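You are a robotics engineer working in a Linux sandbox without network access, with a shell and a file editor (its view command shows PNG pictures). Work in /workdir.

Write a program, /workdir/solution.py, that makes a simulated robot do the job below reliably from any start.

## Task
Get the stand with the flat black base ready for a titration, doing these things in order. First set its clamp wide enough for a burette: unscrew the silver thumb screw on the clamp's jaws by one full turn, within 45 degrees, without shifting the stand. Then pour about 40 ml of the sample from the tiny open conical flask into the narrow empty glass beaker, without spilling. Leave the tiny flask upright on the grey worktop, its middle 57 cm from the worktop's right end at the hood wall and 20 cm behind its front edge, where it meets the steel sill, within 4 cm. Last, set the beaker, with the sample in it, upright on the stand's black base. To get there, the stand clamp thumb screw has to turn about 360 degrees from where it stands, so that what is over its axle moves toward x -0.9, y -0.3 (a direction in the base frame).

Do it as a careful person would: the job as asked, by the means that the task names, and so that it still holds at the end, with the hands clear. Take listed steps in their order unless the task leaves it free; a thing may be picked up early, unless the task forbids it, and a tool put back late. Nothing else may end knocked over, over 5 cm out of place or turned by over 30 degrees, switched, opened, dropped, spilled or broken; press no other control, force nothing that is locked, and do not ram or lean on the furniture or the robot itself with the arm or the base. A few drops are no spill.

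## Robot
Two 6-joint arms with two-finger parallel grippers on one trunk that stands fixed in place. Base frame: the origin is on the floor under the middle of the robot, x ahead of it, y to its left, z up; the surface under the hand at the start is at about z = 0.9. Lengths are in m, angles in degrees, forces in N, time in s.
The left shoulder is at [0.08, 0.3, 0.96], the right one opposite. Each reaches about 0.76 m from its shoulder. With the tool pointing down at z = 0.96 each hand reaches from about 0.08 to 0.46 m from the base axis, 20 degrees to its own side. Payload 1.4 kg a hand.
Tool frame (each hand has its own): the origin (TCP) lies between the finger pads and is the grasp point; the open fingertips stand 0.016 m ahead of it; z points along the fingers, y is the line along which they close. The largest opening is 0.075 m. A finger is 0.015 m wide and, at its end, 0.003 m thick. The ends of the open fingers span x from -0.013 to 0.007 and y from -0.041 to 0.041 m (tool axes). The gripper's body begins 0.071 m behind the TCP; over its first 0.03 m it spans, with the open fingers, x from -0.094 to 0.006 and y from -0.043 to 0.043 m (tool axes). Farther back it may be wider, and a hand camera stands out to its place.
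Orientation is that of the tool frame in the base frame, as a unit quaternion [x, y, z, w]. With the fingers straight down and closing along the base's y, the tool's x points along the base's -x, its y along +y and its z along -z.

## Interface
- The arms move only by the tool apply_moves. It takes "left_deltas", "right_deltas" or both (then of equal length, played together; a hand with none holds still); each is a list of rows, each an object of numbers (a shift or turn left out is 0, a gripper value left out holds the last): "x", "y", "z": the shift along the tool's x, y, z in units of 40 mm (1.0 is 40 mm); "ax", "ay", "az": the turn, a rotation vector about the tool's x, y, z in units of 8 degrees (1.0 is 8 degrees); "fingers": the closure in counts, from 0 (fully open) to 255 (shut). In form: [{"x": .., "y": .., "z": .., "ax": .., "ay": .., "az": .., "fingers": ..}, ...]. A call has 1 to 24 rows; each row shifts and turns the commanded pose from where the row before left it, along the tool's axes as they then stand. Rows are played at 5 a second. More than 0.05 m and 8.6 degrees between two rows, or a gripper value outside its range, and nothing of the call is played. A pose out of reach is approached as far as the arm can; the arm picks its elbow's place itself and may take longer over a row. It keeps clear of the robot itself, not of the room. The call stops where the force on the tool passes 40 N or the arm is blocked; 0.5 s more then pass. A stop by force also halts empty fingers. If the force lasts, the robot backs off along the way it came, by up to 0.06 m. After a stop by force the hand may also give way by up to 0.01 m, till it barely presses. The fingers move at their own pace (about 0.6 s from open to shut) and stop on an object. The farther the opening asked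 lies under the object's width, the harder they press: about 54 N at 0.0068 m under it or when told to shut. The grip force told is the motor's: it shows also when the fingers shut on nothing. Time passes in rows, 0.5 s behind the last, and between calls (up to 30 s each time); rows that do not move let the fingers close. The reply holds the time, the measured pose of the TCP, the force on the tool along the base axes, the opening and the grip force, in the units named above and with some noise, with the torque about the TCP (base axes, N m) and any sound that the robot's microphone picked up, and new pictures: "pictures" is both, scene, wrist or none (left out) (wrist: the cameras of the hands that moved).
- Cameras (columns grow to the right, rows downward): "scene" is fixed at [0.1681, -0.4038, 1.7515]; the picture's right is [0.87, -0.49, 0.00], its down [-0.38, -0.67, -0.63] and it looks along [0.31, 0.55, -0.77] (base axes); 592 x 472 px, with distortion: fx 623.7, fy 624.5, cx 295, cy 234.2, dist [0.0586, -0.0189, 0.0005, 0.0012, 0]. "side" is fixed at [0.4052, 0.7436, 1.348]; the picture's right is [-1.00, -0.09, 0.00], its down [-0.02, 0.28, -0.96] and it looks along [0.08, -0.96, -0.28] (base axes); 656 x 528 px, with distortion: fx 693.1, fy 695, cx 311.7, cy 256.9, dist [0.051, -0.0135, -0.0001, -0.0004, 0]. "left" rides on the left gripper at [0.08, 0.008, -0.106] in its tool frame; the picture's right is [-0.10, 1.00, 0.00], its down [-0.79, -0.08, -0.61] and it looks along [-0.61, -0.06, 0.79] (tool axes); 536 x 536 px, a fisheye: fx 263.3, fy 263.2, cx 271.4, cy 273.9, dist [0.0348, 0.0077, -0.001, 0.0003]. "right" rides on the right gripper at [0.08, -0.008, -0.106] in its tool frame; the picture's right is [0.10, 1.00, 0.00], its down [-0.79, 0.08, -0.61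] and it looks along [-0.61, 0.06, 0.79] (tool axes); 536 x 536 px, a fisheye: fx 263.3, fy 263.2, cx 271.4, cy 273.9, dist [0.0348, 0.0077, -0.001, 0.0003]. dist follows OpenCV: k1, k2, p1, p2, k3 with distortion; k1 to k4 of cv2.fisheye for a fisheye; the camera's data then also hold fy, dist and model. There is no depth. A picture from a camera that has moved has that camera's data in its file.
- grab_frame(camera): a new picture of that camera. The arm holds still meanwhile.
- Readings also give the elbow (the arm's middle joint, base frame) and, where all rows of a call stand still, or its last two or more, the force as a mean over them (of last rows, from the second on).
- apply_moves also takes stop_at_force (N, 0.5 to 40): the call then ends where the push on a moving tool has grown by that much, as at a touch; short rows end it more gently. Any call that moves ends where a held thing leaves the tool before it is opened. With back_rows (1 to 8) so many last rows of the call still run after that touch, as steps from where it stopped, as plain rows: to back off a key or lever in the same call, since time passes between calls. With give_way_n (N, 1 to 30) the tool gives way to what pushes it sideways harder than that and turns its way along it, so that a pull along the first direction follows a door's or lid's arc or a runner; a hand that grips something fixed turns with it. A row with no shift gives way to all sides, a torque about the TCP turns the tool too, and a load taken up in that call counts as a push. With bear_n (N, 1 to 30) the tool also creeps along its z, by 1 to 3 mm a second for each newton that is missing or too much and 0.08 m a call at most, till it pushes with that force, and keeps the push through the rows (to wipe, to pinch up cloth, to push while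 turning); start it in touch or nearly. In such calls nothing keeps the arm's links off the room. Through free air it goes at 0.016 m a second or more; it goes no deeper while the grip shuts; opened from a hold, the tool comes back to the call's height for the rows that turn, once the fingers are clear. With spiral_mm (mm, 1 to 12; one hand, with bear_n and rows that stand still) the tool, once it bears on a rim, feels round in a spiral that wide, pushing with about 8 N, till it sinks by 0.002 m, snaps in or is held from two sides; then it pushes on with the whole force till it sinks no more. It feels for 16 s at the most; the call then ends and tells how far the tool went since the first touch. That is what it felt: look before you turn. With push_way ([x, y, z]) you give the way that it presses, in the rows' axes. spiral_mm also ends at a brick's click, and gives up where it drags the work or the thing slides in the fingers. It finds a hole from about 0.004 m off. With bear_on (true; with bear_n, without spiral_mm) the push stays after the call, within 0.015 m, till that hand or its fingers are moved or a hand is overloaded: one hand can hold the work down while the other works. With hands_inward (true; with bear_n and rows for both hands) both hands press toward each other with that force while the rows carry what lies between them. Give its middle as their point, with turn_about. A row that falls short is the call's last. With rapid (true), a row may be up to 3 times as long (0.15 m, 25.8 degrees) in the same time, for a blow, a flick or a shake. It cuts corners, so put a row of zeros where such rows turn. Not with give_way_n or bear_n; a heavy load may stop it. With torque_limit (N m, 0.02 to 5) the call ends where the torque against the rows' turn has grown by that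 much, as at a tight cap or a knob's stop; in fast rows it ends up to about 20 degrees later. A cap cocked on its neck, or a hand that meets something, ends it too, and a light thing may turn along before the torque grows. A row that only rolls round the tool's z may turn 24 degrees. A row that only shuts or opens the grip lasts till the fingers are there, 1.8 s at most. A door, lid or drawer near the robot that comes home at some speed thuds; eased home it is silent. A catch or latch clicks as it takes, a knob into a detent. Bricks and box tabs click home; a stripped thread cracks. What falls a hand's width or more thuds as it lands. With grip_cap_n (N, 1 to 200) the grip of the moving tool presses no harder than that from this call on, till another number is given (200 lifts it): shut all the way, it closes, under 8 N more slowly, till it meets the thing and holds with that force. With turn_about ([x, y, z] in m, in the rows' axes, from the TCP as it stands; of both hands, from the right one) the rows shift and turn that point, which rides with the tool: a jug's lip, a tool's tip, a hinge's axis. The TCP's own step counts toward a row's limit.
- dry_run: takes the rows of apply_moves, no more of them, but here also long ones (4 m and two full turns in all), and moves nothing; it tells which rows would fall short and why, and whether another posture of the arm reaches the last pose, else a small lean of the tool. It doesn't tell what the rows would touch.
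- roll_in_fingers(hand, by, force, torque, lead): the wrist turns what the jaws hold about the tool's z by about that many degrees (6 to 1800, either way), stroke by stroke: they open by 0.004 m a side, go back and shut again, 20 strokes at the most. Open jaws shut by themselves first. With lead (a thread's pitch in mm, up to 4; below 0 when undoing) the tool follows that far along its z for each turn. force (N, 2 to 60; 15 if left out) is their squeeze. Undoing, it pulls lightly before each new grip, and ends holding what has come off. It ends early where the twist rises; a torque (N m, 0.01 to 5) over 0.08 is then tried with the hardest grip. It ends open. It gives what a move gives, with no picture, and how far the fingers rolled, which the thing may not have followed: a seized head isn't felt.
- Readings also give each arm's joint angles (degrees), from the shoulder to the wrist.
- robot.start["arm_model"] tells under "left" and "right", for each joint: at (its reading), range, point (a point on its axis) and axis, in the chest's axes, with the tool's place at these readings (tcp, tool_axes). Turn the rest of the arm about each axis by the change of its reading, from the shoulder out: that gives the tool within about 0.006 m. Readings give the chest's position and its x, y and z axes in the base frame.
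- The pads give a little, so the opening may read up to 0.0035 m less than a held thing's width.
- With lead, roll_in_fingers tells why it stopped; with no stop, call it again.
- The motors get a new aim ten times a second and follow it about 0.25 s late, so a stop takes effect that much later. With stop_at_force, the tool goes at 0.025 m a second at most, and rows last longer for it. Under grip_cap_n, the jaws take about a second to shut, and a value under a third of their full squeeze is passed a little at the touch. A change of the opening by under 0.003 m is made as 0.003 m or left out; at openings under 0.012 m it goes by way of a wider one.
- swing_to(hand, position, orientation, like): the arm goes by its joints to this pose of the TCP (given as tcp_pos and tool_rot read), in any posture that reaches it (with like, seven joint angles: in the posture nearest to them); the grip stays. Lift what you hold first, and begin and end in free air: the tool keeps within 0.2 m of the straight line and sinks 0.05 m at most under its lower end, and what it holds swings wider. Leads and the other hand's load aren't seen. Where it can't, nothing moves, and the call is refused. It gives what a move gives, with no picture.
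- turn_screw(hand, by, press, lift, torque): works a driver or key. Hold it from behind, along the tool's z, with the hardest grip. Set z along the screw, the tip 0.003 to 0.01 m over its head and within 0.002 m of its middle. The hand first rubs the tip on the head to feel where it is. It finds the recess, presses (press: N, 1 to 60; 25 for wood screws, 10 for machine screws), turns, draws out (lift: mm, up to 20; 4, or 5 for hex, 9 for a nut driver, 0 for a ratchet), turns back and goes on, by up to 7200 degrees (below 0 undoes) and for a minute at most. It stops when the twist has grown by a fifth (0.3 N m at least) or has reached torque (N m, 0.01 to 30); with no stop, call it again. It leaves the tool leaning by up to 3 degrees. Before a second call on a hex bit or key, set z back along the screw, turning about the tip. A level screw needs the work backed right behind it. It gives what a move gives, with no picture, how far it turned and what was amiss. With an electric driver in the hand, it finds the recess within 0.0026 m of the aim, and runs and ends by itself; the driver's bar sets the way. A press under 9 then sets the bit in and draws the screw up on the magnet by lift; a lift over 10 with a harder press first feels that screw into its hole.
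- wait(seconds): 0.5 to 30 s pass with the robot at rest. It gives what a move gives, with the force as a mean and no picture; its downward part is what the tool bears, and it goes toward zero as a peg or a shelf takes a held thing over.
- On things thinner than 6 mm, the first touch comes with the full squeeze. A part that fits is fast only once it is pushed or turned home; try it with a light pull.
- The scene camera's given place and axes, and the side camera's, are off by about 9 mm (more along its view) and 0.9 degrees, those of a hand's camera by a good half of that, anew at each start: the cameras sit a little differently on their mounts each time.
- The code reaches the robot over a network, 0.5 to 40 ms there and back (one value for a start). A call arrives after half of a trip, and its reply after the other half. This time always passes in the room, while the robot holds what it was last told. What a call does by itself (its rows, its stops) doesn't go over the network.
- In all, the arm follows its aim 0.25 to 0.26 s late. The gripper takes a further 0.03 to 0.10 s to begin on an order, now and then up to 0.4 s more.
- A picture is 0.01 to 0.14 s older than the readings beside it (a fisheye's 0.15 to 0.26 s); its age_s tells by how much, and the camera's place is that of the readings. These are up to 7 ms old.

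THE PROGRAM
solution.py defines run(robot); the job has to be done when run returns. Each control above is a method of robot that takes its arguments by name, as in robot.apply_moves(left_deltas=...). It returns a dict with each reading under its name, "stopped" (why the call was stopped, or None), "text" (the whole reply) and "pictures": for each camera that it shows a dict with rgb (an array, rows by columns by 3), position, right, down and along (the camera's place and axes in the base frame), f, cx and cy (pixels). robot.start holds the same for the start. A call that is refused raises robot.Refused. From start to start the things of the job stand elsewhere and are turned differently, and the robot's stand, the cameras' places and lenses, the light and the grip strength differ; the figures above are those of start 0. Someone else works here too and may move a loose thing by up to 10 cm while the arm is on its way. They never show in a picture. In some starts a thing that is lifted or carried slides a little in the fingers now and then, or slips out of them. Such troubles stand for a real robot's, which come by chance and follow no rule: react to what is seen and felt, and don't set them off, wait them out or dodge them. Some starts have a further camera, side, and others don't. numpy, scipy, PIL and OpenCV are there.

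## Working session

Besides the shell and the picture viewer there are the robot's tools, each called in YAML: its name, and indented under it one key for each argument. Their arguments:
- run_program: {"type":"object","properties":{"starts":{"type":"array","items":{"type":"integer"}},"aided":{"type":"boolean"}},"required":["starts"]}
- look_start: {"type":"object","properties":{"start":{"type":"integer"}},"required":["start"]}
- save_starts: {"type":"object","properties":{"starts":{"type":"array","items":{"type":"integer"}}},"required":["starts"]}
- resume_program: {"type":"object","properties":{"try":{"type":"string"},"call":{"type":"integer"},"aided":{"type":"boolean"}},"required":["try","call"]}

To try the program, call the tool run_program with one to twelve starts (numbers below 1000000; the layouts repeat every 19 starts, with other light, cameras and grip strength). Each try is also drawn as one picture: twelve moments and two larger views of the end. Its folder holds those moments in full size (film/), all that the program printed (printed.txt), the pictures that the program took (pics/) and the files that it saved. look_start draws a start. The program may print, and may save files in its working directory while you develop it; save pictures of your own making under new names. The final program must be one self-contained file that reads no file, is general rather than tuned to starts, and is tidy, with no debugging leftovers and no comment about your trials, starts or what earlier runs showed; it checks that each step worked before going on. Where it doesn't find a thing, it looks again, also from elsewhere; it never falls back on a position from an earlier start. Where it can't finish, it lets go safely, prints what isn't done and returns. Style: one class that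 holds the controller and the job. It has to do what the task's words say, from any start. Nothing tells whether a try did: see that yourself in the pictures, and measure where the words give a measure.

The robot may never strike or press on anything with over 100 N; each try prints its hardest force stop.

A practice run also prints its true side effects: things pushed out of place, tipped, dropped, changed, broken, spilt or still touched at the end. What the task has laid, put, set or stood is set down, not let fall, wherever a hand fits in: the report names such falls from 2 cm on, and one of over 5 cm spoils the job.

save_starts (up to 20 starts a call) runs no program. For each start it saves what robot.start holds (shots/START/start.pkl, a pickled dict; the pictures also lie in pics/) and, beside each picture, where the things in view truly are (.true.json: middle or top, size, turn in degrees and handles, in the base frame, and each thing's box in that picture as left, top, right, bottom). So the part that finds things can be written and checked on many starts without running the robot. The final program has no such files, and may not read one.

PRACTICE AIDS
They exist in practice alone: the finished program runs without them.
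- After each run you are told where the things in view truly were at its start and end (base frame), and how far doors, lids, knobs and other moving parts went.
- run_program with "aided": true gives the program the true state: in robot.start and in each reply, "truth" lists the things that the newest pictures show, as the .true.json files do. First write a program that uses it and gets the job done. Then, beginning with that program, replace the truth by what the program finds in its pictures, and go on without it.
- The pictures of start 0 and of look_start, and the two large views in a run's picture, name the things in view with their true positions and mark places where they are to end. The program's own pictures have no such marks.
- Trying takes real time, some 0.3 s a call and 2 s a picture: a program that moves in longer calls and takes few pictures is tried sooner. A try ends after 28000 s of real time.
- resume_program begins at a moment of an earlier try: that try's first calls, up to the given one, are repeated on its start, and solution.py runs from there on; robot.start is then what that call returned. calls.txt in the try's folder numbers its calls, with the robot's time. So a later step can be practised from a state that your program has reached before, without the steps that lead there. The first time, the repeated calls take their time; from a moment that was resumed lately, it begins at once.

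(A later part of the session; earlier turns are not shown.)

```bash
cd /workdir/dev; cat g.py k.py
```

```text
import copy
from types import SimpleNamespace as Record

import cv2
import numpy as np
from scipy import ndimage, optimize, spatial
from scipy.spatial.transform import Rotation

X, Y, Z = np.eye(3)


def unit(v):
    v = np.asarray(v, float)
    return v / np.maximum(np.linalg.norm(v, axis=-1, keepdims=True), 1e-12)


def rot(vector):
    return cv2.Rodrigues(np.asarray(vector, float))[0]


def rotvec(matrix):
    return Rotation.from_matrix(matrix).as_rotvec()


def turn(axis, degrees):
    return rot(np.asarray(axis, float) * np.radians(degrees))


def aim(yaw, pitch, roll=0.0):
    """Tool axes for fingers that point along yaw and dip by pitch; unrolled, the camera hangs below."""
    return turn(Z, yaw) @ turn(Y, pitch + 90) @ turn(Z, roll)


def grid(*axes):
    return np.stack(np.meshgrid(*axes, indexing="ij"), -1).reshape(-1, len(axes))


def span(reach, step):
    count = round(reach / step)
    return np.arange(-count, count + 1) * step


def eased(seconds):
    """Shares of a way, one to a row, that start and end gently."""
    count = max(1, int(np.ceil(5 * seconds)))
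    return (1 - np.cos(np.pi * np.arange(1, count + 1) / count)) / 2


def between(first, last, shares):
    """Poses on the straight way from one pose to another."""
    (p0, R0), (p1, R1) = first, last
    return [(p0 + share * (p1 - p0), R0 @ rot(share * rotvec(R0.T @ R1))) for share in shares]


def make_view(picture):
    axes = np.column_stack([picture["right"], picture["down"], picture["along"]])
    rgb = np.asarray(picture["rgb"])
    return Record(rgb=rgb, grey=rgb.astype(np.float32).mean(2), p=np.array(picture["position"], float),
                  R=Rotation.from_matrix(axes).as_matrix(), f=np.array([picture["f"], picture.get("fy", picture["f"])]),
                  c=np.array([picture["cx"], picture["cy"]]), k=np.array(picture.get("dist", np.zeros(5)), float),
                  fisheye=picture.get("model") == "fisheye")


def placed(view, p, R):
    other = copy.copy(view)
    other.p, other.R = p, R
    return other


def project(view, points):
    local, k = (np.asarray(points, float) - view.p) @ view.R, view.k
    if view.fisheye:
        radius = np.hypot(local[..., 0], local[..., 1]) + 1e-12
        angle = np.arctan2(radius, local[..., 2])
        flat = local[..., :2] * (angle * np.polyval([*k[3::-1], 1], angle ** 2) / radius)[..., None]
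    else:
        x, y = np.moveaxis(local[..., :2] / np.maximum(local[..., 2:], 1e-3), -1, 0)
        square = x * x + y * y
        gain = np.polyval([k[4], k[1], k[0], 1], np.minimum(square, 1.5))
        flat = np.stack([x * gain + 2 * k[2] * x * y + k[3] * (square + 2 * x * x),
                         y * gain + 2 * k[3] * x * y + k[2] * (square + 2 * y * y)], -1)
    return flat * view.f + view.c


def bearings(view, pixels):
    """Unit rays through the pixels, in the camera's axes."""
    flat = (np.asarray(pixels, float) - view.c) / view.f
    if not view.fisheye:
        flat = cv2.undistortPoints(flat.reshape(-1, 1, 2), np.eye(3), view.k).reshape(flat.shape)
        return unit(np.concatenate([flat, np.ones_like(flat[..., :1])], -1))
    angle = radius = np.linalg.norm(flat, axis=-1, keepdims=True)
    for _ in range(10):
        angle = radius / np.polyval([*view.k[3::-1], 1], angle ** 2)
    return np.concatenate([unit(flat) * np.sin(angle), np.cos(angle)], -1)


def sample(image, pixels, outside=0.0):
    return ndimage.map_coordinates(image, [pixels[..., 1], pixels[..., 0]], order=1, cval=outside)


def along_line(corners, step):
    """Points and directions, about step apart, on the straight pieces between the corners."""
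    points, ways = [], []
    for a, b in zip(corners[:-1], corners[1:]):
        a, b = np.asarray(a, float), np.asarray(b, float)
        count = max(1, round(np.linalg.norm(b - a) / step))
        points.append(a + np.outer((np.arange(count) + 0.5) / count, b - a))
        ways.append(np.tile(unit(b - a), (count, 1)))
    return np.vstack(points), np.vstack(ways)


def trace(view, points, ways):
    """Pixels of an outline and its normals there, which point to the right of the way it runs."""
    pixels = project(view, points)
    ahead = unit(project(view, points + 1e-4 * ways) - pixels)
    return pixels, np.stack([-ahead[..., 1], ahead[..., 0]], -1)


def step_across(image, pixels, normals, half=1.0):
    """How much brighter the image is on the normals' side; zero where it is unknown."""
    return np.nan_to_num(sample(image, pixels + half * normals, np.nan) - sample(image, pixels - half * normals, np.nan))


def snap_to_edges(image, pixels, normals, reach, signed=True):
    """The strongest step within reach along each normal: its pixel and its height."""
    offsets = span(reach, 0.25)
    steps = step_across(image, pixels[:, None] + offsets[:, None] * normals[:, None], normals[:, None])
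    steps = ndimage.gaussian_filter1d(steps if signed else np.abs(steps), 2.0, axis=1, mode="nearest")
    best = steps.argmax(1)
    inner = (best > 0) & (best < len(offsets) - 1)
    return pixels + offsets[best, None] * normals, np.maximum(steps.max(1), 0) * inner


def circle(radius, angles):
    """Points and directions on a level circle round the origin."""
    outward = np.column_stack([np.cos(angles), np.sin(angles), 0 * angles])
    return radius * outward, np.cross(Z, outward)


def box(low, high, step):
    """Points, at most step apart, that fill a box."""
    return grid(*[np.linspace(a, b, 1 + int(np.ceil((b - a) / step))) for a, b in zip(low, high)])




HANDS = ("left", "right")
JOINTS = [0, 1, 3, 4, 5, 6]
OPEN = 0.075
LIMIT_MARGINS = np.radians(np.column_stack([[0.3, 0.3, 16, 0.3, 0.3, 0.3], [-0.3] * 6]))
JOINT_LAG = np.radians([0.12, 0.6, 0.55, 0.6, 0.22, 0.25])
JOINT_GIVE = np.radians([0.5, 0.5, 1.3, 2.2, 6.0, 8.0])  # per N m of a load
FINGER_OUTLINE = np.array([[7, 21.5, -49.2], [7, 6.4, -12.9], [5.3, 2.5, 16], [5.3, 0, 16],
                           [-7.7, 0, 16], [-37.2, 0.6, -22]]) / 1000
FINGER_PARTS = (np.array([[6, 0, 16], [6, 3, 16], [-7, 0, 16], [7, 0, -13], [7, 7, -13], [-31, 0, -13]]) / 1000,
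                np.array([[7, 0, -13], [7, 7, -13], [-31, 0, -13], [7, 23, -50], [7, 0, -70], [7, 23, -70], [-90, 0, -65]]) / 1000)
GRIPPER_BODY = grid([-0.09, 0.008], [-0.045, 0.045], [-0.056, -0.16])
HAND_BULK = np.vstack([box([-0.094, -0.043, -0.101], [0.006, 0.043, -0.071], 0.035),
                       box([-0.08, -0.03, -0.22], [0.015, 0.03, -0.13], 0.05),
                       box([0.068, -0.008, -0.128], [0.1, 0.024, -0.1], 0.04)])  # body, wrist, left camera
# An arm's errors: six joint offsets (rad), six joint compliances (rad per N m), turn and shift of its camera.
ERROR_MEAN = np.r_[np.zeros(6), np.radians([0, 0.04, 0.05, 0.55, 0.55, 0.55]), np.zeros(6)]
ERROR_SPREAD = np.r_[np.radians([1.5] * 6 + [0.01, 0.02, 0.04, 0.15, 0.25, 0.3] + [0.4] * 3), [0.008] * 3]

# Where the left hand looks from at first, and mirrored the right one: x, y, z, yaw, pitch, roll.
SURVEY = np.array([[0.33, 0.27, 1.12, 0, 55, 0], [0.38, 0.20, 1.20, -15, 25, 35], [0.40, 0.12, 1.16, -30, 35, 70],
                   [0.36, 0.06, 1.12, -45, 45, 0], [0.42, 0.10, 1.10, -25, 60, -20], [0.40, 0.05, 1.20, -15, 35, -60],
                   [0.36, 0.12, 1.24, -35, 10, -20], [0.30, 0.20, 1.18, -35, 45, 0]])

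WORKTOP = 0.9
BASE_HEIGHT = 0.018
BASE_TOP = np.array([0.0915, 0.0577, 0.0])  # half length, half width, depth under the top
BASE_FOOT = np.array([0.0974, 0.064, 0.013])
STAND_PARTS = np.vstack([box([-0.02, -0.04, 0.179], [0.04, -0.005, 0.203], 0.01), box([0.04, -0.03, 0.17], [0.09, 0.025, 0.21], 0.01),
                         box([0.057, -0.003, 0], [0.071, 0.011, 0.45], 0.014)])  # jaws, boss and rod, from the base's top
CELL = 0.003
SCREW_TOP_MOVES = unit([-0.92, -0.31, 0])
WING = np.array([0.0088, 0.0048, 0.0012])  # half length, half width along the axle, half thickness
WING_OVER_BASE = np.array([0.0325, -0.029, 0.191])
SLACK = -0.012 * (np.hypot(*np.meshgrid(span(2.5, 0.5), span(2.5, 0.5))) ** 2)[None]
WING_IN_TOOL = np.array([-0.004, 0.0, 0.0105])
SLANT = 40.0
WING_OPENING = 0.03

# A glass: its outside as (radius, height); rings as (radius, height, degrees to either side that show); the edges
# that tell how high it hangs in the fingers; and its grip: the fingers' dip, the height at which they hold,
# that point in the tool, and the way to it (back, up).
FLASK = Record(name="flask", height=0.105,
               profile=np.array([[27, 1], [30.7, 5], [32, 11], [31, 17], [11, 84], [11, 99]]) / 1000,
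               rings=((0.0118, 0.1025, 180), (0.03, 0.007, 60)),
               hanging=Record(profile=np.array([[31, 17], [21, 50]]) / 1000,
                              rings=((0.013, 0.105, 80), (0.03, 0.007, 65), (0.0295, 0.004, 70))),
               pitch=25.0, grip_height=0.089, in_tool=np.array([-0.004, 0, 0.006]), way_in=(0.025, 0.045),
               opening=0.06, width=0.025, force=30.0, weight=1.1)
BEAKER = Record(name="beaker", height=0.081,
                profile=np.array([[28.7, 4], [28.7, 76]]) / 1000,
                rings=((0.0318, 0.0815, 180), (0.0283, 0.003, 80)),
                hanging=Record(profile=np.array([[28.7, 4], [28.7, 20]]) / 1000,
                               rings=((0.0318, 0.0815, 180), (0.027, 0.001, 70), (0.0285, 0.003, 70))),
                pitch=30.0, grip_height=0.049, in_tool=np.array([-0.004, 0, 0.004]), way_in=(0.065, 0.012),
                opening=OPEN, width=0.06, force=20.0, weight=1.0)
CARRY_HEIGHT = 0.024
FLASK_FROM_CORNER = np.array([0.2, 0.57, 0.0])
BEAKER_ON_BASE = np.array([-0.024, -0.016, 0.0])
DOSE = 40.0  # ml
BEAKER_BORE = 0.0275
BEAKER_SCALE = np.array([[0.0044, 0.0524], [0, 120]])  # heights and the ml that its marks give
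# The way of the flask's lip: its tilt, its distance before the beaker's middle and its height.
LIP_WAY = np.array([[0, 0.072, 0.132], [25, 0.04, 0.13], [50, 0.01, 0.118], [75, 0.01, 0.105]])
LAST_TILT = 108.0
STEPS = ("unscrewing the clamp", "pouring the sample", "placing the flask", "placing the beaker")


class Trouble(Exception):
    """A step that did not work."""


class Mishap(Trouble):
    """A glass slipped or was moved, so the step begins anew."""


class TitrationSetup:
    def __init__(self, robot):
        self.robot = robot
        self.reading = dict(robot.start)
        self.arms = {hand: self.model_arm(hand) for hand in HANDS}
        self.views, self.pairs = [], []
        self.calibrated = False
        self.feet, self.reached_for, self.held, self.hold, self.slid = {}, None, None, None, False
        self.poured, self.tilt, self.least_likeness = 0.0, 0.0, 0.15
        self.done = set()

    # ---- Arm model

    def model_arm(self, hand):
        model, chest = self.reading["arm_model"][hand], np.array(self.reading["chest position"])
        return Record(home=np.radians(model["at"])[JOINTS], limits=np.radians(model["range"])[JOINTS] + LIMIT_MARGINS,
                      axes=unit(np.array(model["axis"])[JOINTS]), points=np.array(model["point"])[JOINTS] + chest,
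                      tcp=np.array(model["tcp"]) + chest,
                      R=Rotation.from_matrix(np.transpose(model["tool_axes"])).as_matrix(),
                      command=self.read_pose(hand), errors=ERROR_MEAN.copy(), allowance=np.zeros(3), mount=None,
                      load=0.0)

    def read_pose(self, hand):
        return (np.array(self.reading[hand + "_tcp_pos"]),
                Rotation.from_quat(self.reading[hand + "_tool_rot"]).as_matrix())

    def joints(self, hand):
        return np.radians(self.reading[hand + "_joint angles"])[JOINTS]

    def chain(self, hand, q):
        """The tool's place and axes at these joint angles, and a point on each joint's axis with that axis."""
        arm, R, shift, points, axes = self.arms[hand], np.eye(3), np.zeros(3), [], []
        for axis, point, angle in zip(arm.axes, arm.points, q - arm.home):
            points.append(R @ point + shift)
            axes.append(R @ axis)
            R = R @ rot(axis * angle)
            shift = points[-1] - R @ point
        return R @ arm.tcp + shift, R @ arm.R, np.array(points), np.array(axes)

    def solve_joints(self, hand, p, R, q, shift=0.0):
        limits = self.arms[hand].limits.T + shift + np.radians([[-2], [2]])
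        for _ in range(60):
            place, axes_now, points, axes = self.chain(hand, q)
            miss = np.r_[p - place, 0.2 * rotvec(R @ axes_now.T)]
            if np.linalg.norm(miss) < 2e-5:
                return q
            slope = np.vstack([np.cross(axes, place - points).T, 0.2 * axes.T])
            step = np.linalg.solve(slope.T @ slope + 1e-4 * np.eye(6), slope.T @ miss)
            q = np.clip(q + step * min(1, 0.4 / np.abs(step).max()), *limits)
        raise Trouble(f"the {hand} hand does not reach {np.round(p, 3)}")

    def gravity_torques(self, hand, q):
        p, R, points, axes = self.chain(hand, q)
        centres = np.vstack([(points[1:4] + points[2:5]) / 2, points[4], p + R @ [-0.044, 0, -0.11]])
        weights = np.outer([1.2, 0.9, 0.45, 0.4, 0.8], -9.81 * Z)
        return np.array([axes[j] @ np.cross(centres - points[j], weights)[max(j - 1, 0):].sum(0) for j in range(6)])

    def bend(self, hand, q):
        """By how much the links stand off the angles that the motors read."""
        errors = self.arms[hand].errors
        return errors[:6] + errors[6:12] * self.gravity_torques(hand, q)

    def droop(self, hand, q):
        """By how much the motors trail their command under what the hand carries."""
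        p, _, points, axes = self.chain(hand, q)
        return self.arms[hand].load * JOINT_GIVE * np.cross(axes, p - points)[:, 2]

    def modelled_pose(self, hand, q):
        return self.chain(hand, q + self.bend(hand, q))[:2]

    def exact_joints(self, hand):
        """Joint angles refined by the finer reading of the tool's pose."""
        q, (p, R) = self.joints(hand), self.read_pose(hand)
        place, axes_now, points, axes = self.chain(hand, q)
        slope = np.vstack([np.cross(axes, place - points).T, 0.1 * axes.T])
        return q + np.linalg.solve(slope.T @ slope + 0.03 * np.eye(6), slope.T @ np.r_[p - place, 0.1 * rotvec(R @ axes_now.T)])

    def pose(self, hand):
        """Where the tool truly is: the readings, corrected by the calibration."""
        return self.modelled_pose(hand, self.exact_joints(hand))

    def motor_angles(self, hand, p, R, near):
        """The joint readings at which the tool truly has this pose."""
        bend = self.bend(hand, near)
        q = self.solve_joints(hand, p, R, near + bend, shift=bend)
        return q - self.bend(hand, q - bend)

    def reaches(self, hand, poses, spare=-3.0):
        """Whether the arm gets through the poses with so many degrees to spare in each joint."""
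        q, (low, high) = self.joints(hand), self.arms[hand].limits.T
        for pose in poses:
            try:
                q = self.motor_angles(hand, *pose, q)
            except Trouble:
                return False
            if np.degrees(np.minimum(q - low, high - q)).min() < spare:
                return False
        return True

    # ---- Motion

    def call(self, control, **arguments):
        reply = getattr(self.robot, control)(**arguments)
        self.reading.update(reply)
        return reply

    def play(self, hand, poses, **options):
        """Commands the poses, given as the motors read them, in rows. Tells whether all were played."""
        arm, steps = self.arms[hand], []
        p0, R0 = arm.command
        for p, R in poses:
            shift, twist = p - p0, rotvec(R0.T @ R)
            count = 1 + int(max(np.linalg.norm(shift) / 0.048, np.degrees(np.linalg.norm(twist)) / 8.4))
            for _ in range(count):
                row = np.r_[R0.T @ shift / 0.04, np.degrees(twist) / 8] / count
                p0, R0 = p0 + shift / count, R0 @ rot(twist / count)
                steps.append((dict(zip(("x", "y", "z", "ax", "ay", "az"), map(float, row))), (p0, R0)))
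        for first in range(0, len(steps), 24):
            rows, reached = zip(*steps[first:first + 24])
            reply = self.call("apply_moves", **{hand + "_deltas": list(rows)}, **options)
            stopped = reply["stopped"] or "out of reach" in reply["text"]
            arm.command = self.read_pose(hand) if stopped else reached[-1]
            if stopped:
                return False
        return True

    def follow(self, hand, poses, **options):
        """Takes the tool through true poses. Each joint's command leads it by as much as friction holds it back."""
        arm, q, commands = self.arms[hand], self.exact_joints(hand), []
        lead = self.solve_joints(hand, *arm.command, q) - q - self.droop(hand, q)
        for p, R in poses:
            wanted = self.motor_angles(hand, p, R, q)
            q, lead = wanted, np.clip(lead + 4 * (wanted - q), -JOINT_LAG, JOINT_LAG)
            commands.append(self.chain(hand, np.clip(q + lead + self.droop(hand, q), *arm.limits.T))[:2])
        return self.play(hand, commands + commands[-1:], **options)

    def move(self, hand, p, R=None, speed=0.12, spin=24.0):
        """Takes the tool straight to a true pose, starting and ending gently."""
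        p0, R0 = self.pose(hand)
        R = R0 if R is None else R
        shares = eased(max(np.linalg.norm(p - p0) / speed, np.degrees(np.linalg.norm(rotvec(R0.T @ R))) / spin))
        if not self.follow(hand, between((p0, R0), (p, R), shares)):
            raise Trouble(f"the {hand} arm was stopped on its way")

    def approach(self, hand, before, p, R, within):
        """Comes to a pose from a place before it. Friction makes small corrections jerky, so a miss means a new run."""
        arm = self.arms[hand]
        for _ in range(3):
            self.move(hand, before + arm.allowance, R)
            self.move(hand, p + arm.allowance, R, speed=0.035)
            miss = p - self.pose(hand)[0]
            say('      miss', (miss * 1000).round(1), (arm.allowance * 1000).round(1))
            arm.allowance = np.clip(arm.allowance + 0.6 * miss, -0.005, 0.005)
            if np.linalg.norm(miss) < within:
                break

    def set_opening(self, hand, width, **options):
        row = {"fingers": float(np.clip(255 * (1 - width / OPEN), 0, 255))}
        if self.call("apply_moves", **{hand + "_deltas": [row]}, **options)["stopped"]:
            self.arms[hand].command = self.read_pose(hand)
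        return self.reading[hand + "_grip_width"]

    def grip(self, hand, force):
        """Shuts the fingers with this force and tells how wide they stay."""
        width = self.set_opening(hand, 0.0, grip_cap_n=force)
        for _ in range(6):
            before, width = width, self.call("wait", seconds=0.5)[hand + "_grip_width"]
            if before - width < 0.0005 and self.reading[hand + "_grip_force"] > force / 2:
                break
        return width

    # ---- Cameras and calibration

    def camera_pose(self, hand, p, R):
        arm = self.arms[hand]
        return p + R @ (arm.mount[0] + arm.errors[15:]), R @ rot(arm.errors[12:15]) @ arm.mount[1]

    def look(self, hand):
        """A picture of the hand's camera, at its true place once the arms are calibrated."""
        self.call("wait", seconds=0.5)
        view = make_view(self.call("grab_frame", camera=hand)["pictures"][hand])
        p, R = self.read_pose(hand)
        view.hand, view.q, view.opening = hand, self.exact_joints(hand), self.reading[hand + "_grip_width"]
        view.mount = R.T @ (view.p - p), R.T @ view.R
        if self.calibrated:
            view.p, view.R = self.camera_pose(hand, *self.pose(hand))
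            self.blank_hand(view)
        return view

    def view_from(self, hand, poses):
        views = []
        for pose in poses:
            if self.reaches(hand, between(self.pose(hand), pose, np.linspace(0.2, 1, 5))):
                self.move(hand, *pose)
                views.append(self.look(hand))
        return views

    def blank_hand(self, view):
        """Marks as unknown what the hand itself hides and what lies outside the lens's circle."""
        own = placed(view, *self.camera_pose(view.hand, np.zeros(3), np.eye(3)))
        rows, columns = np.indices(view.grey.shape)
        hidden = (np.hypot(columns - view.c[0], rows - view.c[1]) > 1.13 * view.f[0]).astype(np.uint8)
        parts = [GRIPPER_BODY] + [(part + view.opening / 2 * Y) * [1, side, 1] for part in FINGER_PARTS for side in (1, -1)]
        for corners in parts:
            filled = corners[:, None, None] + np.linspace(0, 1, 6)[:, None] * (corners[:, None] - corners[:, None, None])
            cv2.fillConvexPoly(hidden, cv2.convexHull(np.int32(np.round(project(own, filled.reshape(-1, 3))))), 1)
        view.grey = np.where(cv2.dilate(hidden, np.ones((3, 3))), np.float32("nan"), view.grey)

    @staticmethod
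    def describe(view):
        even = cv2.createCLAHE(2, (4, 4)).apply(view.rgb.mean(2).astype(np.uint8))
        spots, looks = cv2.SIFT_create(3000, contrastThreshold=0.015, enable_precise_upscale=True).detectAndCompute(even, None)
        view.rays = bearings(view, [spot.pt for spot in spots])
        view.looks = np.sqrt(looks / np.maximum(looks.sum(1, keepdims=True), 1))

    def fit_fingers(self, hand, views):
        """Finds the camera's true mount from the fingers' outline; keeps it and its weight for the adjustment."""
        arm = self.arms[hand]
        arm.mount = (np.mean([view.mount[0] for view in views], 0),
                     Rotation.from_matrix([view.mount[1] for view in views]).mean().as_matrix())
        image, corners = np.mean([view.grey for view in views], 0), FINGER_OUTLINE + OPEN / 2 * Y
        sides = along_line(corners, 0.0015), along_line(corners[::-1] * [1, -1, 1], 0.0015)
        points, ways = (np.vstack(part) for part in zip(*sides))

        def seen(error):
            return placed(views[0], arm.mount[0] + error[3:], rot(error[:3]) @ arm.mount[1])

        shifts = grid(*[span(0.024, 0.002)] * 3)
        outlines = trace(seen(np.zeros(6)), points - shifts[:, None], ways)
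        error = np.r_[0, 0, 0, shifts[step_across(ndimage.gaussian_filter(image, 2), *outlines, 2).mean(1).argmax()]]
        for reach in (6, 3, 2):
            pixels, normals = trace(seen(error), points, ways)
            edges, heights = snap_to_edges(image, pixels, normals, reach)
            fit = optimize.least_squares(
                lambda e: np.r_[((project(seen(e), points) - edges) * normals).sum(1) * np.minimum(heights / 25, 1) / 0.6,
                                e / ERROR_SPREAD[12:]], error, loss="soft_l1", x_scale=ERROR_SPREAD[12:])
            error = fit.x
        arm.errors[12:] = error
        arm.prior = np.r_[ERROR_MEAN[:12], error]
        arm.prior_weight = np.diag(ERROR_SPREAD ** -2.0)
        arm.prior_weight[12:, 12:] = fit.jac.T @ fit.jac

    @staticmethod
    def match(a, b, gate):
        """Pairs of features that look alike and lie within gate (rad) of each other's epipolar plane."""
        rays_a, rays_b = a.rays @ a.R.T, b.rays @ b.R.T
        planes = unit(np.cross(b.p - a.p, rays_a)).astype(np.float32)
        likeness = (a.looks @ b.looks.T) * (np.abs(planes @ rays_b.T.astype(np.float32)) < gate)
        i, j = np.arange(len(rays_a)), likeness.argmax(1)
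        best, mutual = likeness[i, j], likeness.argmax(0)[j] == i
        likeness[i, j] = 0
        good = mutual & (best > 0.88) & (1 - best < 0.6 * (1 - likeness.max(1)))
        if a.hand == b.hand:
            good &= np.linalg.norm(a.rays - b.rays[j], axis=1) > 0.01
        return np.column_stack([i, j[i]])[good]

    def adjust(self, tolerance):
        """One Gauss-Newton step on the cameras' poses and both arms' errors. Tells how many matches agree."""
        views, size, agreeing = self.views, 6 * len(self.views) + 36, 0
        normal, pull = np.zeros((size, size)), np.zeros(size)
        for a, b, matches in self.pairs:
            first, second = views[a].rays[matches[:, 0]] @ views[a].R.T, views[b].rays[matches[:, 1]] @ views[b].R.T
            base, planes = views[b].p - views[a].p, np.cross(first, second)
            scale = np.sqrt((np.cross(base, first) ** 2 + np.cross(base, second) ** 2).sum(1) + 0.05 * base @ base)
            misses, by_shift = planes @ base / scale, planes - np.outer(planes @ unit(base), unit(base))
            slope = np.hstack([np.cross(first, np.cross(second, base)), -by_shift,
                               np.cross(second, np.cross(base, first)), by_shift]) / scale[:, None]
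            weights, block = 1 / (1 + (misses / tolerance) ** 2) ** 2, np.r_[6 * a:6 * a + 6, 6 * b:6 * b + 6]
            normal[np.ix_(block, block)] += slope.T @ (slope * weights[:, None]) / tolerance ** 2
            pull[block] += slope.T @ (misses * weights) / tolerance ** 2
            agreeing += weights.sum()
        columns = {hand: slice(size - 36 + 18 * k, size - 18 + 18 * k) for k, hand in enumerate(HANDS)}
        trust = np.repeat([1 / np.radians(0.15), 1 / 0.001], 3)
        for k, view in enumerate(views):
            p, R, points, axes = self.chain(view.hand, view.q + self.bend(view.hand, view.q))
            eye, eye_axes = self.camera_pose(view.hand, p, R)
            by_joint = np.vstack([axes.T, np.cross(axes, eye - points).T])
            slope = np.zeros((6, size))
            slope[:, 6 * k:6 * k + 6] = np.eye(6)
            slope[:, columns[view.hand]] = -np.hstack([by_joint, by_joint * self.gravity_torques(view.hand, view.q),
                                                       np.kron(np.eye(2), R)])
            slope *= trust[:, None]
            normal += slope.T @ slope
            pull += slope.T @ (trust * np.r_[rotvec(view.R @ eye_axes.T), view.p - eye])
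        for hand, arm in self.arms.items():
            normal[columns[hand], columns[hand]] += arm.prior_weight
            pull[columns[hand]] += arm.prior_weight @ (arm.errors - arm.prior)
        step = -np.linalg.solve(normal, pull)
        for view, change in zip(views, step.reshape(-1, 6)):
            view.p, view.R = view.p + change[3:], rot(change[:3]) @ view.R
        for hand, arm in self.arms.items():
            arm.errors = arm.errors + step[columns[hand]]
        return agreeing

    def take_in(self, views, gate, tolerances):
        """Ties the views to those known before and adjusts all of them. Tells how many matches agree."""
        self.views += [view for view in views if not any(view is known for known in self.views)]
        first = len(self.views) - len(views)
        self.pairs = [pair for pair in self.pairs if pair[1] < first] + [
            (a, b, self.match(self.views[a], self.views[b], gate)) for b in range(first, len(self.views))
            for a in range(b) if np.linalg.norm(self.views[a].p - self.views[b].p) > 0.02]
        return [self.adjust(tolerance) for tolerance in tolerances][-1]

    def calibrate(self, views):
        """Works out the errors of both arms and their cameras; further views make them finer near their poses."""
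        for view in views:
            self.describe(view)
        if not self.calibrated:
            for hand in HANDS:
                self.fit_fingers(hand, [view for view in views if view.hand == hand])
            for view in views:
                view.p, view.R = self.camera_pose(view.hand, *self.modelled_pose(view.hand, view.q))
            self.take_in(views, 0.16, np.geomspace(0.08, 0.004, 25))
        if self.take_in(views, 0.025, np.geomspace(0.015, 0.003, 14)) < 500:
            raise Trouble("the hand cameras see too little to calibrate the arms")
        self.calibrated = True
        for view in views:
            self.blank_hand(view)
```

```bash
cd /workdir/dev; cat s.py c.py
```

```text
    # ---- The stand and the worktop

    def top_view(self, views, xs, ys, height):
        """The colours of a level plane, as the median over the views."""
        points, layers = grid(xs, ys, [height]).reshape(len(xs), len(ys), 3), []
        for view in views:
            pixels = project(view, points)
            unknown = 0 * sample(view.grey, pixels, np.nan)
            layers.append(np.stack([sample(np.float32(band), pixels) + unknown for band in np.moveaxis(view.rgb, 2, 0)], -1))
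        return np.ma.median(np.ma.masked_invalid(layers), 0).filled(np.nan)

    @staticmethod
    def base_outline(place, eye):
        """The outline of the stand's base from the eye; place is the middle of its top and its yaw."""
        axes, points, ways = rot(place[3] * Z), [], []
        for outward, way, reach in ((X, Y, 0.036), (Y, -X, 0.07), (-X, -Y, 0.036), (-Y, X, 0.07)):
            top, foot = (place[:3] + axes @ (outward * size * [1, 1, 0] - size * Z) for size in (BASE_TOP, BASE_FOOT))
            side_shows = (eye - top) @ np.cross(axes @ way, top - foot) > 0
            points.append((foot if side_shows else top) + np.outer(np.linspace(-reach, reach, 16), axes @ way))
            ways.append(np.tile(axes @ way, (16, 1)))
        return np.vstack(points), np.vstack(ways)

    def fit_base(self, views, place, reaches=(8, 5, 3, 2)):
        """Refines the base's place by its edges. Also tells which share of them was found."""
        start, slack = place, np.array([0.02, 0.02, 0.01, 0.1])
        for reach in reaches:
            found = []
            for view in views:
                points, ways = self.base_outline(place, view.p)
                pixels, normals = trace(view, points, ways)
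                edges, heights = snap_to_edges(view.grey, pixels, normals, reach)
                local = (points - place[:3]) @ rot(place[3] * Z)
                found.append((view, local, edges, normals, np.minimum(heights / 20, 1), np.isfinite(sample(view.grey, pixels, np.nan))))

            def misses(guess):
                return np.concatenate([(guess - start) / slack] + [
                    ((project(view, guess[:3] + local @ rot(-guess[3] * Z)) - edges) * normals).sum(1) * weights
                    for view, local, edges, normals, weights, _ in found])

            place = optimize.least_squares(misses, place, loss="cauchy", x_scale=slack).x
        return place, sum(each[4].sum() for each in found) / max(sum(each[5].sum() for each in found), 30)

    def find_base(self, views):
        """Looks for a black plate of the base's size on the worktop."""
        xs, ys = np.arange(0.25, 0.9, 0.004), np.arange(-0.6, 0.5, 0.004)
        shade = np.log(np.nan_to_num(self.top_view(views, xs, ys, WORKTOP + 0.01).max(2), nan=80) + 10).astype(np.float32)
        cells, best = grid(span(0.14, 0.004), span(0.14, 0.004), [0]), (-np.inf, None)
        for yaw in np.radians(span(45, 3)):
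            beyond = (np.abs(cells @ rot(yaw * Z)) - BASE_FOOT)[:, :2].max(1).reshape(71, 71)
            inside, around = beyond < -0.004, (beyond > 0.004) & (beyond < 0.02)
            contrast = cv2.filter2D(shade, -1, around / around.sum() - inside / inside.sum())
            i, j = np.unravel_index(contrast.argmax(), contrast.shape)
            best = max(best, (contrast[i, j], [xs[i], ys[j], WORKTOP + BASE_HEIGHT, yaw]))
        place, share = self.fit_base(views, np.array(best[1]))
        say('base',best[0],place,share)
        return place if best[0] > 0.4 and share > 0.4 else None

    def map_worktop(self, views):
        """Tells bare worktop by its hue, as it is round the stand's base, and notes what stands on it.

        Gives the corner where its front edge meets its right end, or None."""
        xs, ys = self.base[0] + np.arange(-0.3, 0.3, CELL), self.base[1] + np.arange(-0.8, 0.5, CELL)
        cells = grid(xs, ys, [self.base[2] - BASE_HEIGHT]).reshape(len(xs), len(ys), 3)
        from_base, layers = (np.abs((cells - self.base[:3]) @ rot(self.base[3] * Z)) - BASE_FOOT)[..., :2].max(2), []
        for hand in HANDS:
            colours = np.log([self.top_view([view], xs, ys, cells[0, 0, 2]) + 10 for view in views if view.hand == hand])
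            hues = colours[..., 2] - colours[..., 0]
            layers += list(hues - np.nanmedian(hues[:, (from_base > 0.015) & (from_base < 0.05)]))
        odd = np.abs(ndimage.median_filter(np.ma.median(np.ma.masked_invalid(layers), 0).filled(1.0), 3))
        bare = ndimage.binary_opening(odd < 0.035, np.ones((3, 3)))
        rows = np.flatnonzero(bare[:, np.abs(ys - self.base[1]) < 0.25].mean(1) > 0.4)
        if len(rows) == 0:
            return None
        columns = np.flatnonzero(bare[rows[0]:].sum(0) * CELL > 0.03)
        say('corner', xs[rows[0]] - self.base[0], ys[columns[0]] - self.base[1], (odd[rows[0]:, columns[0] - 15] < 1).mean())
        if columns[0] < 15 or (odd[rows[0]:, columns[0] - 15] < 1).mean() < 0.3:
            return None
        taken = ndimage.binary_opening(odd > 0.06, np.ones((3, 3))) & (from_base > 0.025) & (cells[..., 0] > xs[rows[0]])
        depths = ndimage.distance_transform_edt(ndimage.binary_closing(taken, np.ones((5, 5))), (CELL / 3, CELL))
        heights = np.where(depths > 0, 0.08 + 4 * depths, 0.01 * (from_base < 0))[::2, ::2]
        things = [cells[::2, ::2][heights >= height] + height * Z for height in np.arange(0.005, 0.4, 0.015)]
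        self.surroundings = spatial.KDTree(np.vstack(things + [self.base[:3] + STAND_PARTS @ rot(-self.base[3] * Z)]))
        return cells[rows[0], columns[0]]

    # ---- The thumb screw

    def wing_outline(self, angle, eye):
        """The outline of the screw's wing from the eye, about its middle; at angle zero it stands upright."""
        axes, points, ways = turn(self.axle, angle) @ np.column_stack([Z, self.axle, np.cross(Z, self.axle)]), [], []
        for along, count in enumerate((10, 5, 1)):
            i, j = (along + 1) % 3, (along + 2) % 3
            for signs in grid([1, -1], [1, -1]):
                faces = axes[:, [i, j]] * signs
                if ((eye - self.wing) @ faces).prod() < 0:
                    offsets = 0.9 * WING[along] * ((2 * np.arange(count) + 1) / count - 1)
                    points.append(faces @ WING[[i, j]] + np.outer(offsets, axes[:, along]))
                    ways.append(np.tile(axes[:, along], (count, 1)))
        return np.vstack(points), np.vstack(ways)

    @staticmethod
    def edge_likeness(view, pixels, normals):
        """Between 0 and 1: how clearly the picture has an edge at each pixel, square to its normal."""
        across = step_across(view.grey, pixels, normals)
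        along = step_across(view.grey, pixels, normals[..., ::-1] * [1, -1])
        return across ** 2 / (across ** 2 + 3 * along ** 2 + 15 ** 2)

    def wing_scores(self, view, angles, reach):
        """How well the wing fits the picture, by angle and by its shift in half pixels (columns, rows)."""
        offsets = span(reach, 0.5)
        shifts, scores = grid(offsets, offsets)[:, None], []
        for angle in angles:
            points, ways = self.wing_outline(angle, view.p)
            pixels, normals = trace(view, self.wing + points, ways)
            scores.append(self.edge_likeness(view, pixels + shifts, normals).mean(1))
        return np.reshape(scores, (len(angles), len(offsets), len(offsets)))

    def locate_wing(self, views, reach=0.012):
        """Searches round the expected place for the wing's middle and angle. Tells how well it fits."""
        angles, shifts = np.arange(0, 180, 5), grid(*[span(reach, 0.0005)] * 3)
        total = -0.03 * (shifts ** 2).sum(1) / reach ** 2
        for view in views:
            moved = project(view, self.wing + shifts) - project(view, self.wing)
            pixels = np.ceil(np.abs(moved).max())
            scores = ndimage.grey_dilation(self.wing_scores(view, angles, pixels), structure=SLACK)
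            total = total + scores[:, *np.int32(np.round(2 * (moved + pixels))).T] / len(views)
        angle, shift = np.unravel_index(total.argmax(), total.shape)
        far = np.linalg.norm(shifts - shifts[shift], axis=1) > 0.004
        say('wing',total.max(),total[:,far].max(),shifts[shift],angles[angle])
        self.wing = self.wing + shifts[shift]
        return angles[angle], total.max()

    def screw_pose(self, rise, roll=0.0, back=0.0, slant=SLANT):
        """The tool's pose with the wing between its pads, or drawn back from there, rise degrees round the axle."""
        radial = turn(self.axle, rise) @ Z
        y = np.cross(self.axle, radial)
        z = -turn(y, slant) @ self.axle
        R = np.column_stack([np.cross(y, z), y, z]) @ turn(Z, roll)
        return self.wing - R @ WING_IN_TOOL + back * (radial + 0.12 * self.axle), R

    def pad_pose(self, angle, rise, back=0.0, further=0.0):
        """The pose at this rise that is rolled so that the pads stand at this angle round the axle.

        further turns that pose on about the axle with no change of the roll."""
        roll = np.degrees(np.arctan(np.tan(np.radians(rise - angle)) / np.cos(np.radians(SLANT))))
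        return self.screw_pose(rise + further, roll, back)

    def plan_stroke(self):
        """The pads' angles and the hand's rises from a stroke's start to its end, as far as the arm reaches."""
        def reached(angles, rises):
            return [(angle, rise) for angle, rise in grid(angles, rises)
                    if self.reaches("right", [self.pad_pose(angle, rise, back) for back in (-0.012, 0.04)], spare=2.0)]

        starts, ends = reached([30], range(54, 70)), reached(range(100, 123, 2), range(89, 102, 2))
        if not starts or not ends:
            raise Trouble("the right hand does not reach round the thumb screw")
        last, top = max(ends)
        return Record(angles=(41, top - 9, last), rises=(starts[0][1], top - 7, top))

    def stroke_pose(self, angle, back=0.0, further=0.0):
        return self.pad_pose(angle, np.interp(angle, self.stroke.angles, self.stroke.rises), back, further)

    def view_screw(self, back):
        first, _, last = self.stroke.angles
        return self.view_from("right", [self.stroke_pose(angle, back) for angle in np.linspace(last, first, 3)])

    def survey_screw(self):
        """Looks at the screw from afar and from near. Tells the wing's angle."""
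        for _ in range(3):
            self.move("right", *self.screw_pose(60, 0.0, 0.14, 80))
            self.set_opening("right", OPEN)
            views = self.view_from("right", [self.screw_pose(rise, 0.0, 0.075, 80) for rise in (54, 76, 98)])
            views += self.view_screw(0.04)
            self.calibrate(views)
            self.set_opening("right", WING_OPENING)
            angle, score = self.locate_wing(views, 0.008)
            if score > 0.42:
                return angle
        raise Trouble("the thumb screw was not found")

    def work_screw(self, angle, left):
        """Pinches the wing and turns it one stroke. Tells how far it should have gone.

        A pinch swings the wing flat to the pads, so where that would turn it back, it is taken by its ends."""
        angles, rises = self.stroke.angles, self.stroke.rises
        ahead = (angle - angles[0]) % 180
        start = angles[0] + (ahead if ahead < 65 else max(ahead - 86, -15) if ahead < 112 else 0)
        swing = (start - angle + 90) % 180 - 90
        self.approach("right", self.stroke_pose(start, 0.025)[0], *self.stroke_pose(start), within=0.003)
        dbg(self, 'ready', start)
        widths = [self.grip("right", 12.0)]
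        dbg(self, 'pinched', start)
        by_ends, gone = widths[0] > 0.012, 0.0

        def pose_after(sweep, back=0.0):
            return self.stroke_pose(start, back, sweep) if by_ends else self.stroke_pose(start + sweep, back)

        if widths[0] > 0.001:
            room = rises[-1] - np.interp(start, angles, rises) if by_ends else angles[-1] - start
            sweep = np.clip(left - (8 if by_ends else swing), 1, room)
            sweeps = sweep * eased(1.5 + sweep / 20)
            self.follow("right", [pose_after(each) for each in sweeps], torque_limit=0.6)
            gone = max(sweeps, key=lambda each: np.trace(pose_after(each)[1].T @ self.pose("right")[1]))
            widths.append(self.call("wait", seconds=1.0)["right_grip_width"])
        dbg(self, 'turned', start + gone, (self.pose("right")[0] - pose_after(gone)[0]) @ pose_after(gone)[1])
        self.set_opening("right", WING_OPENING)
        self.move("right", *pose_after(gone, 0.025), speed=0.035)
        return gone + swing * any(0.001 < width < 0.012 for width in widths)

    def turn_wing(self):
        """Turns the screw stroke by stroke, and counts its turn by the wing's angle in the pictures."""
        first = angle = self.survey_screw()
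        for _ in range(STROKES):
            if angle - first > TURN - 20:
                break
            expected = angle + self.work_screw(angle, first + TURN - angle)
            seen, score = self.locate_wing(self.view_screw(0.025), 0.003)
            if score < 0.4 or abs((seen - expected + 90) % 180 - 90) > 25:
                seen = self.survey_screw()
            angle = expected + (seen - expected + 110) % 180 - 110
            say('ANGLE', expected - first, 'turned', angle - first, tr(self).get('now'))
        if abs(angle - first - TURN) > 40:
            raise Trouble(f"the thumb screw has turned by {angle - first:.0f} degrees")

    def unscrew_clamp(self):
        self.axle = rot(self.base[3] * Z) @ np.cross(Z, SCREW_TOP_MOVES)
        self.wing = self.base[:3] + rot(self.base[3] * Z) @ WING_OVER_BASE
        self.stroke = self.plan_stroke()
        say('rises', self.stroke)
        try:
            self.turn_wing()
            self.done.add("unscrewing the clamp")
        finally:
            self.set_opening("right", WING_OPENING)
            self.move("right", *self.screw_pose(60, 0.0, 0.14, 80))
            self.park("right")
```

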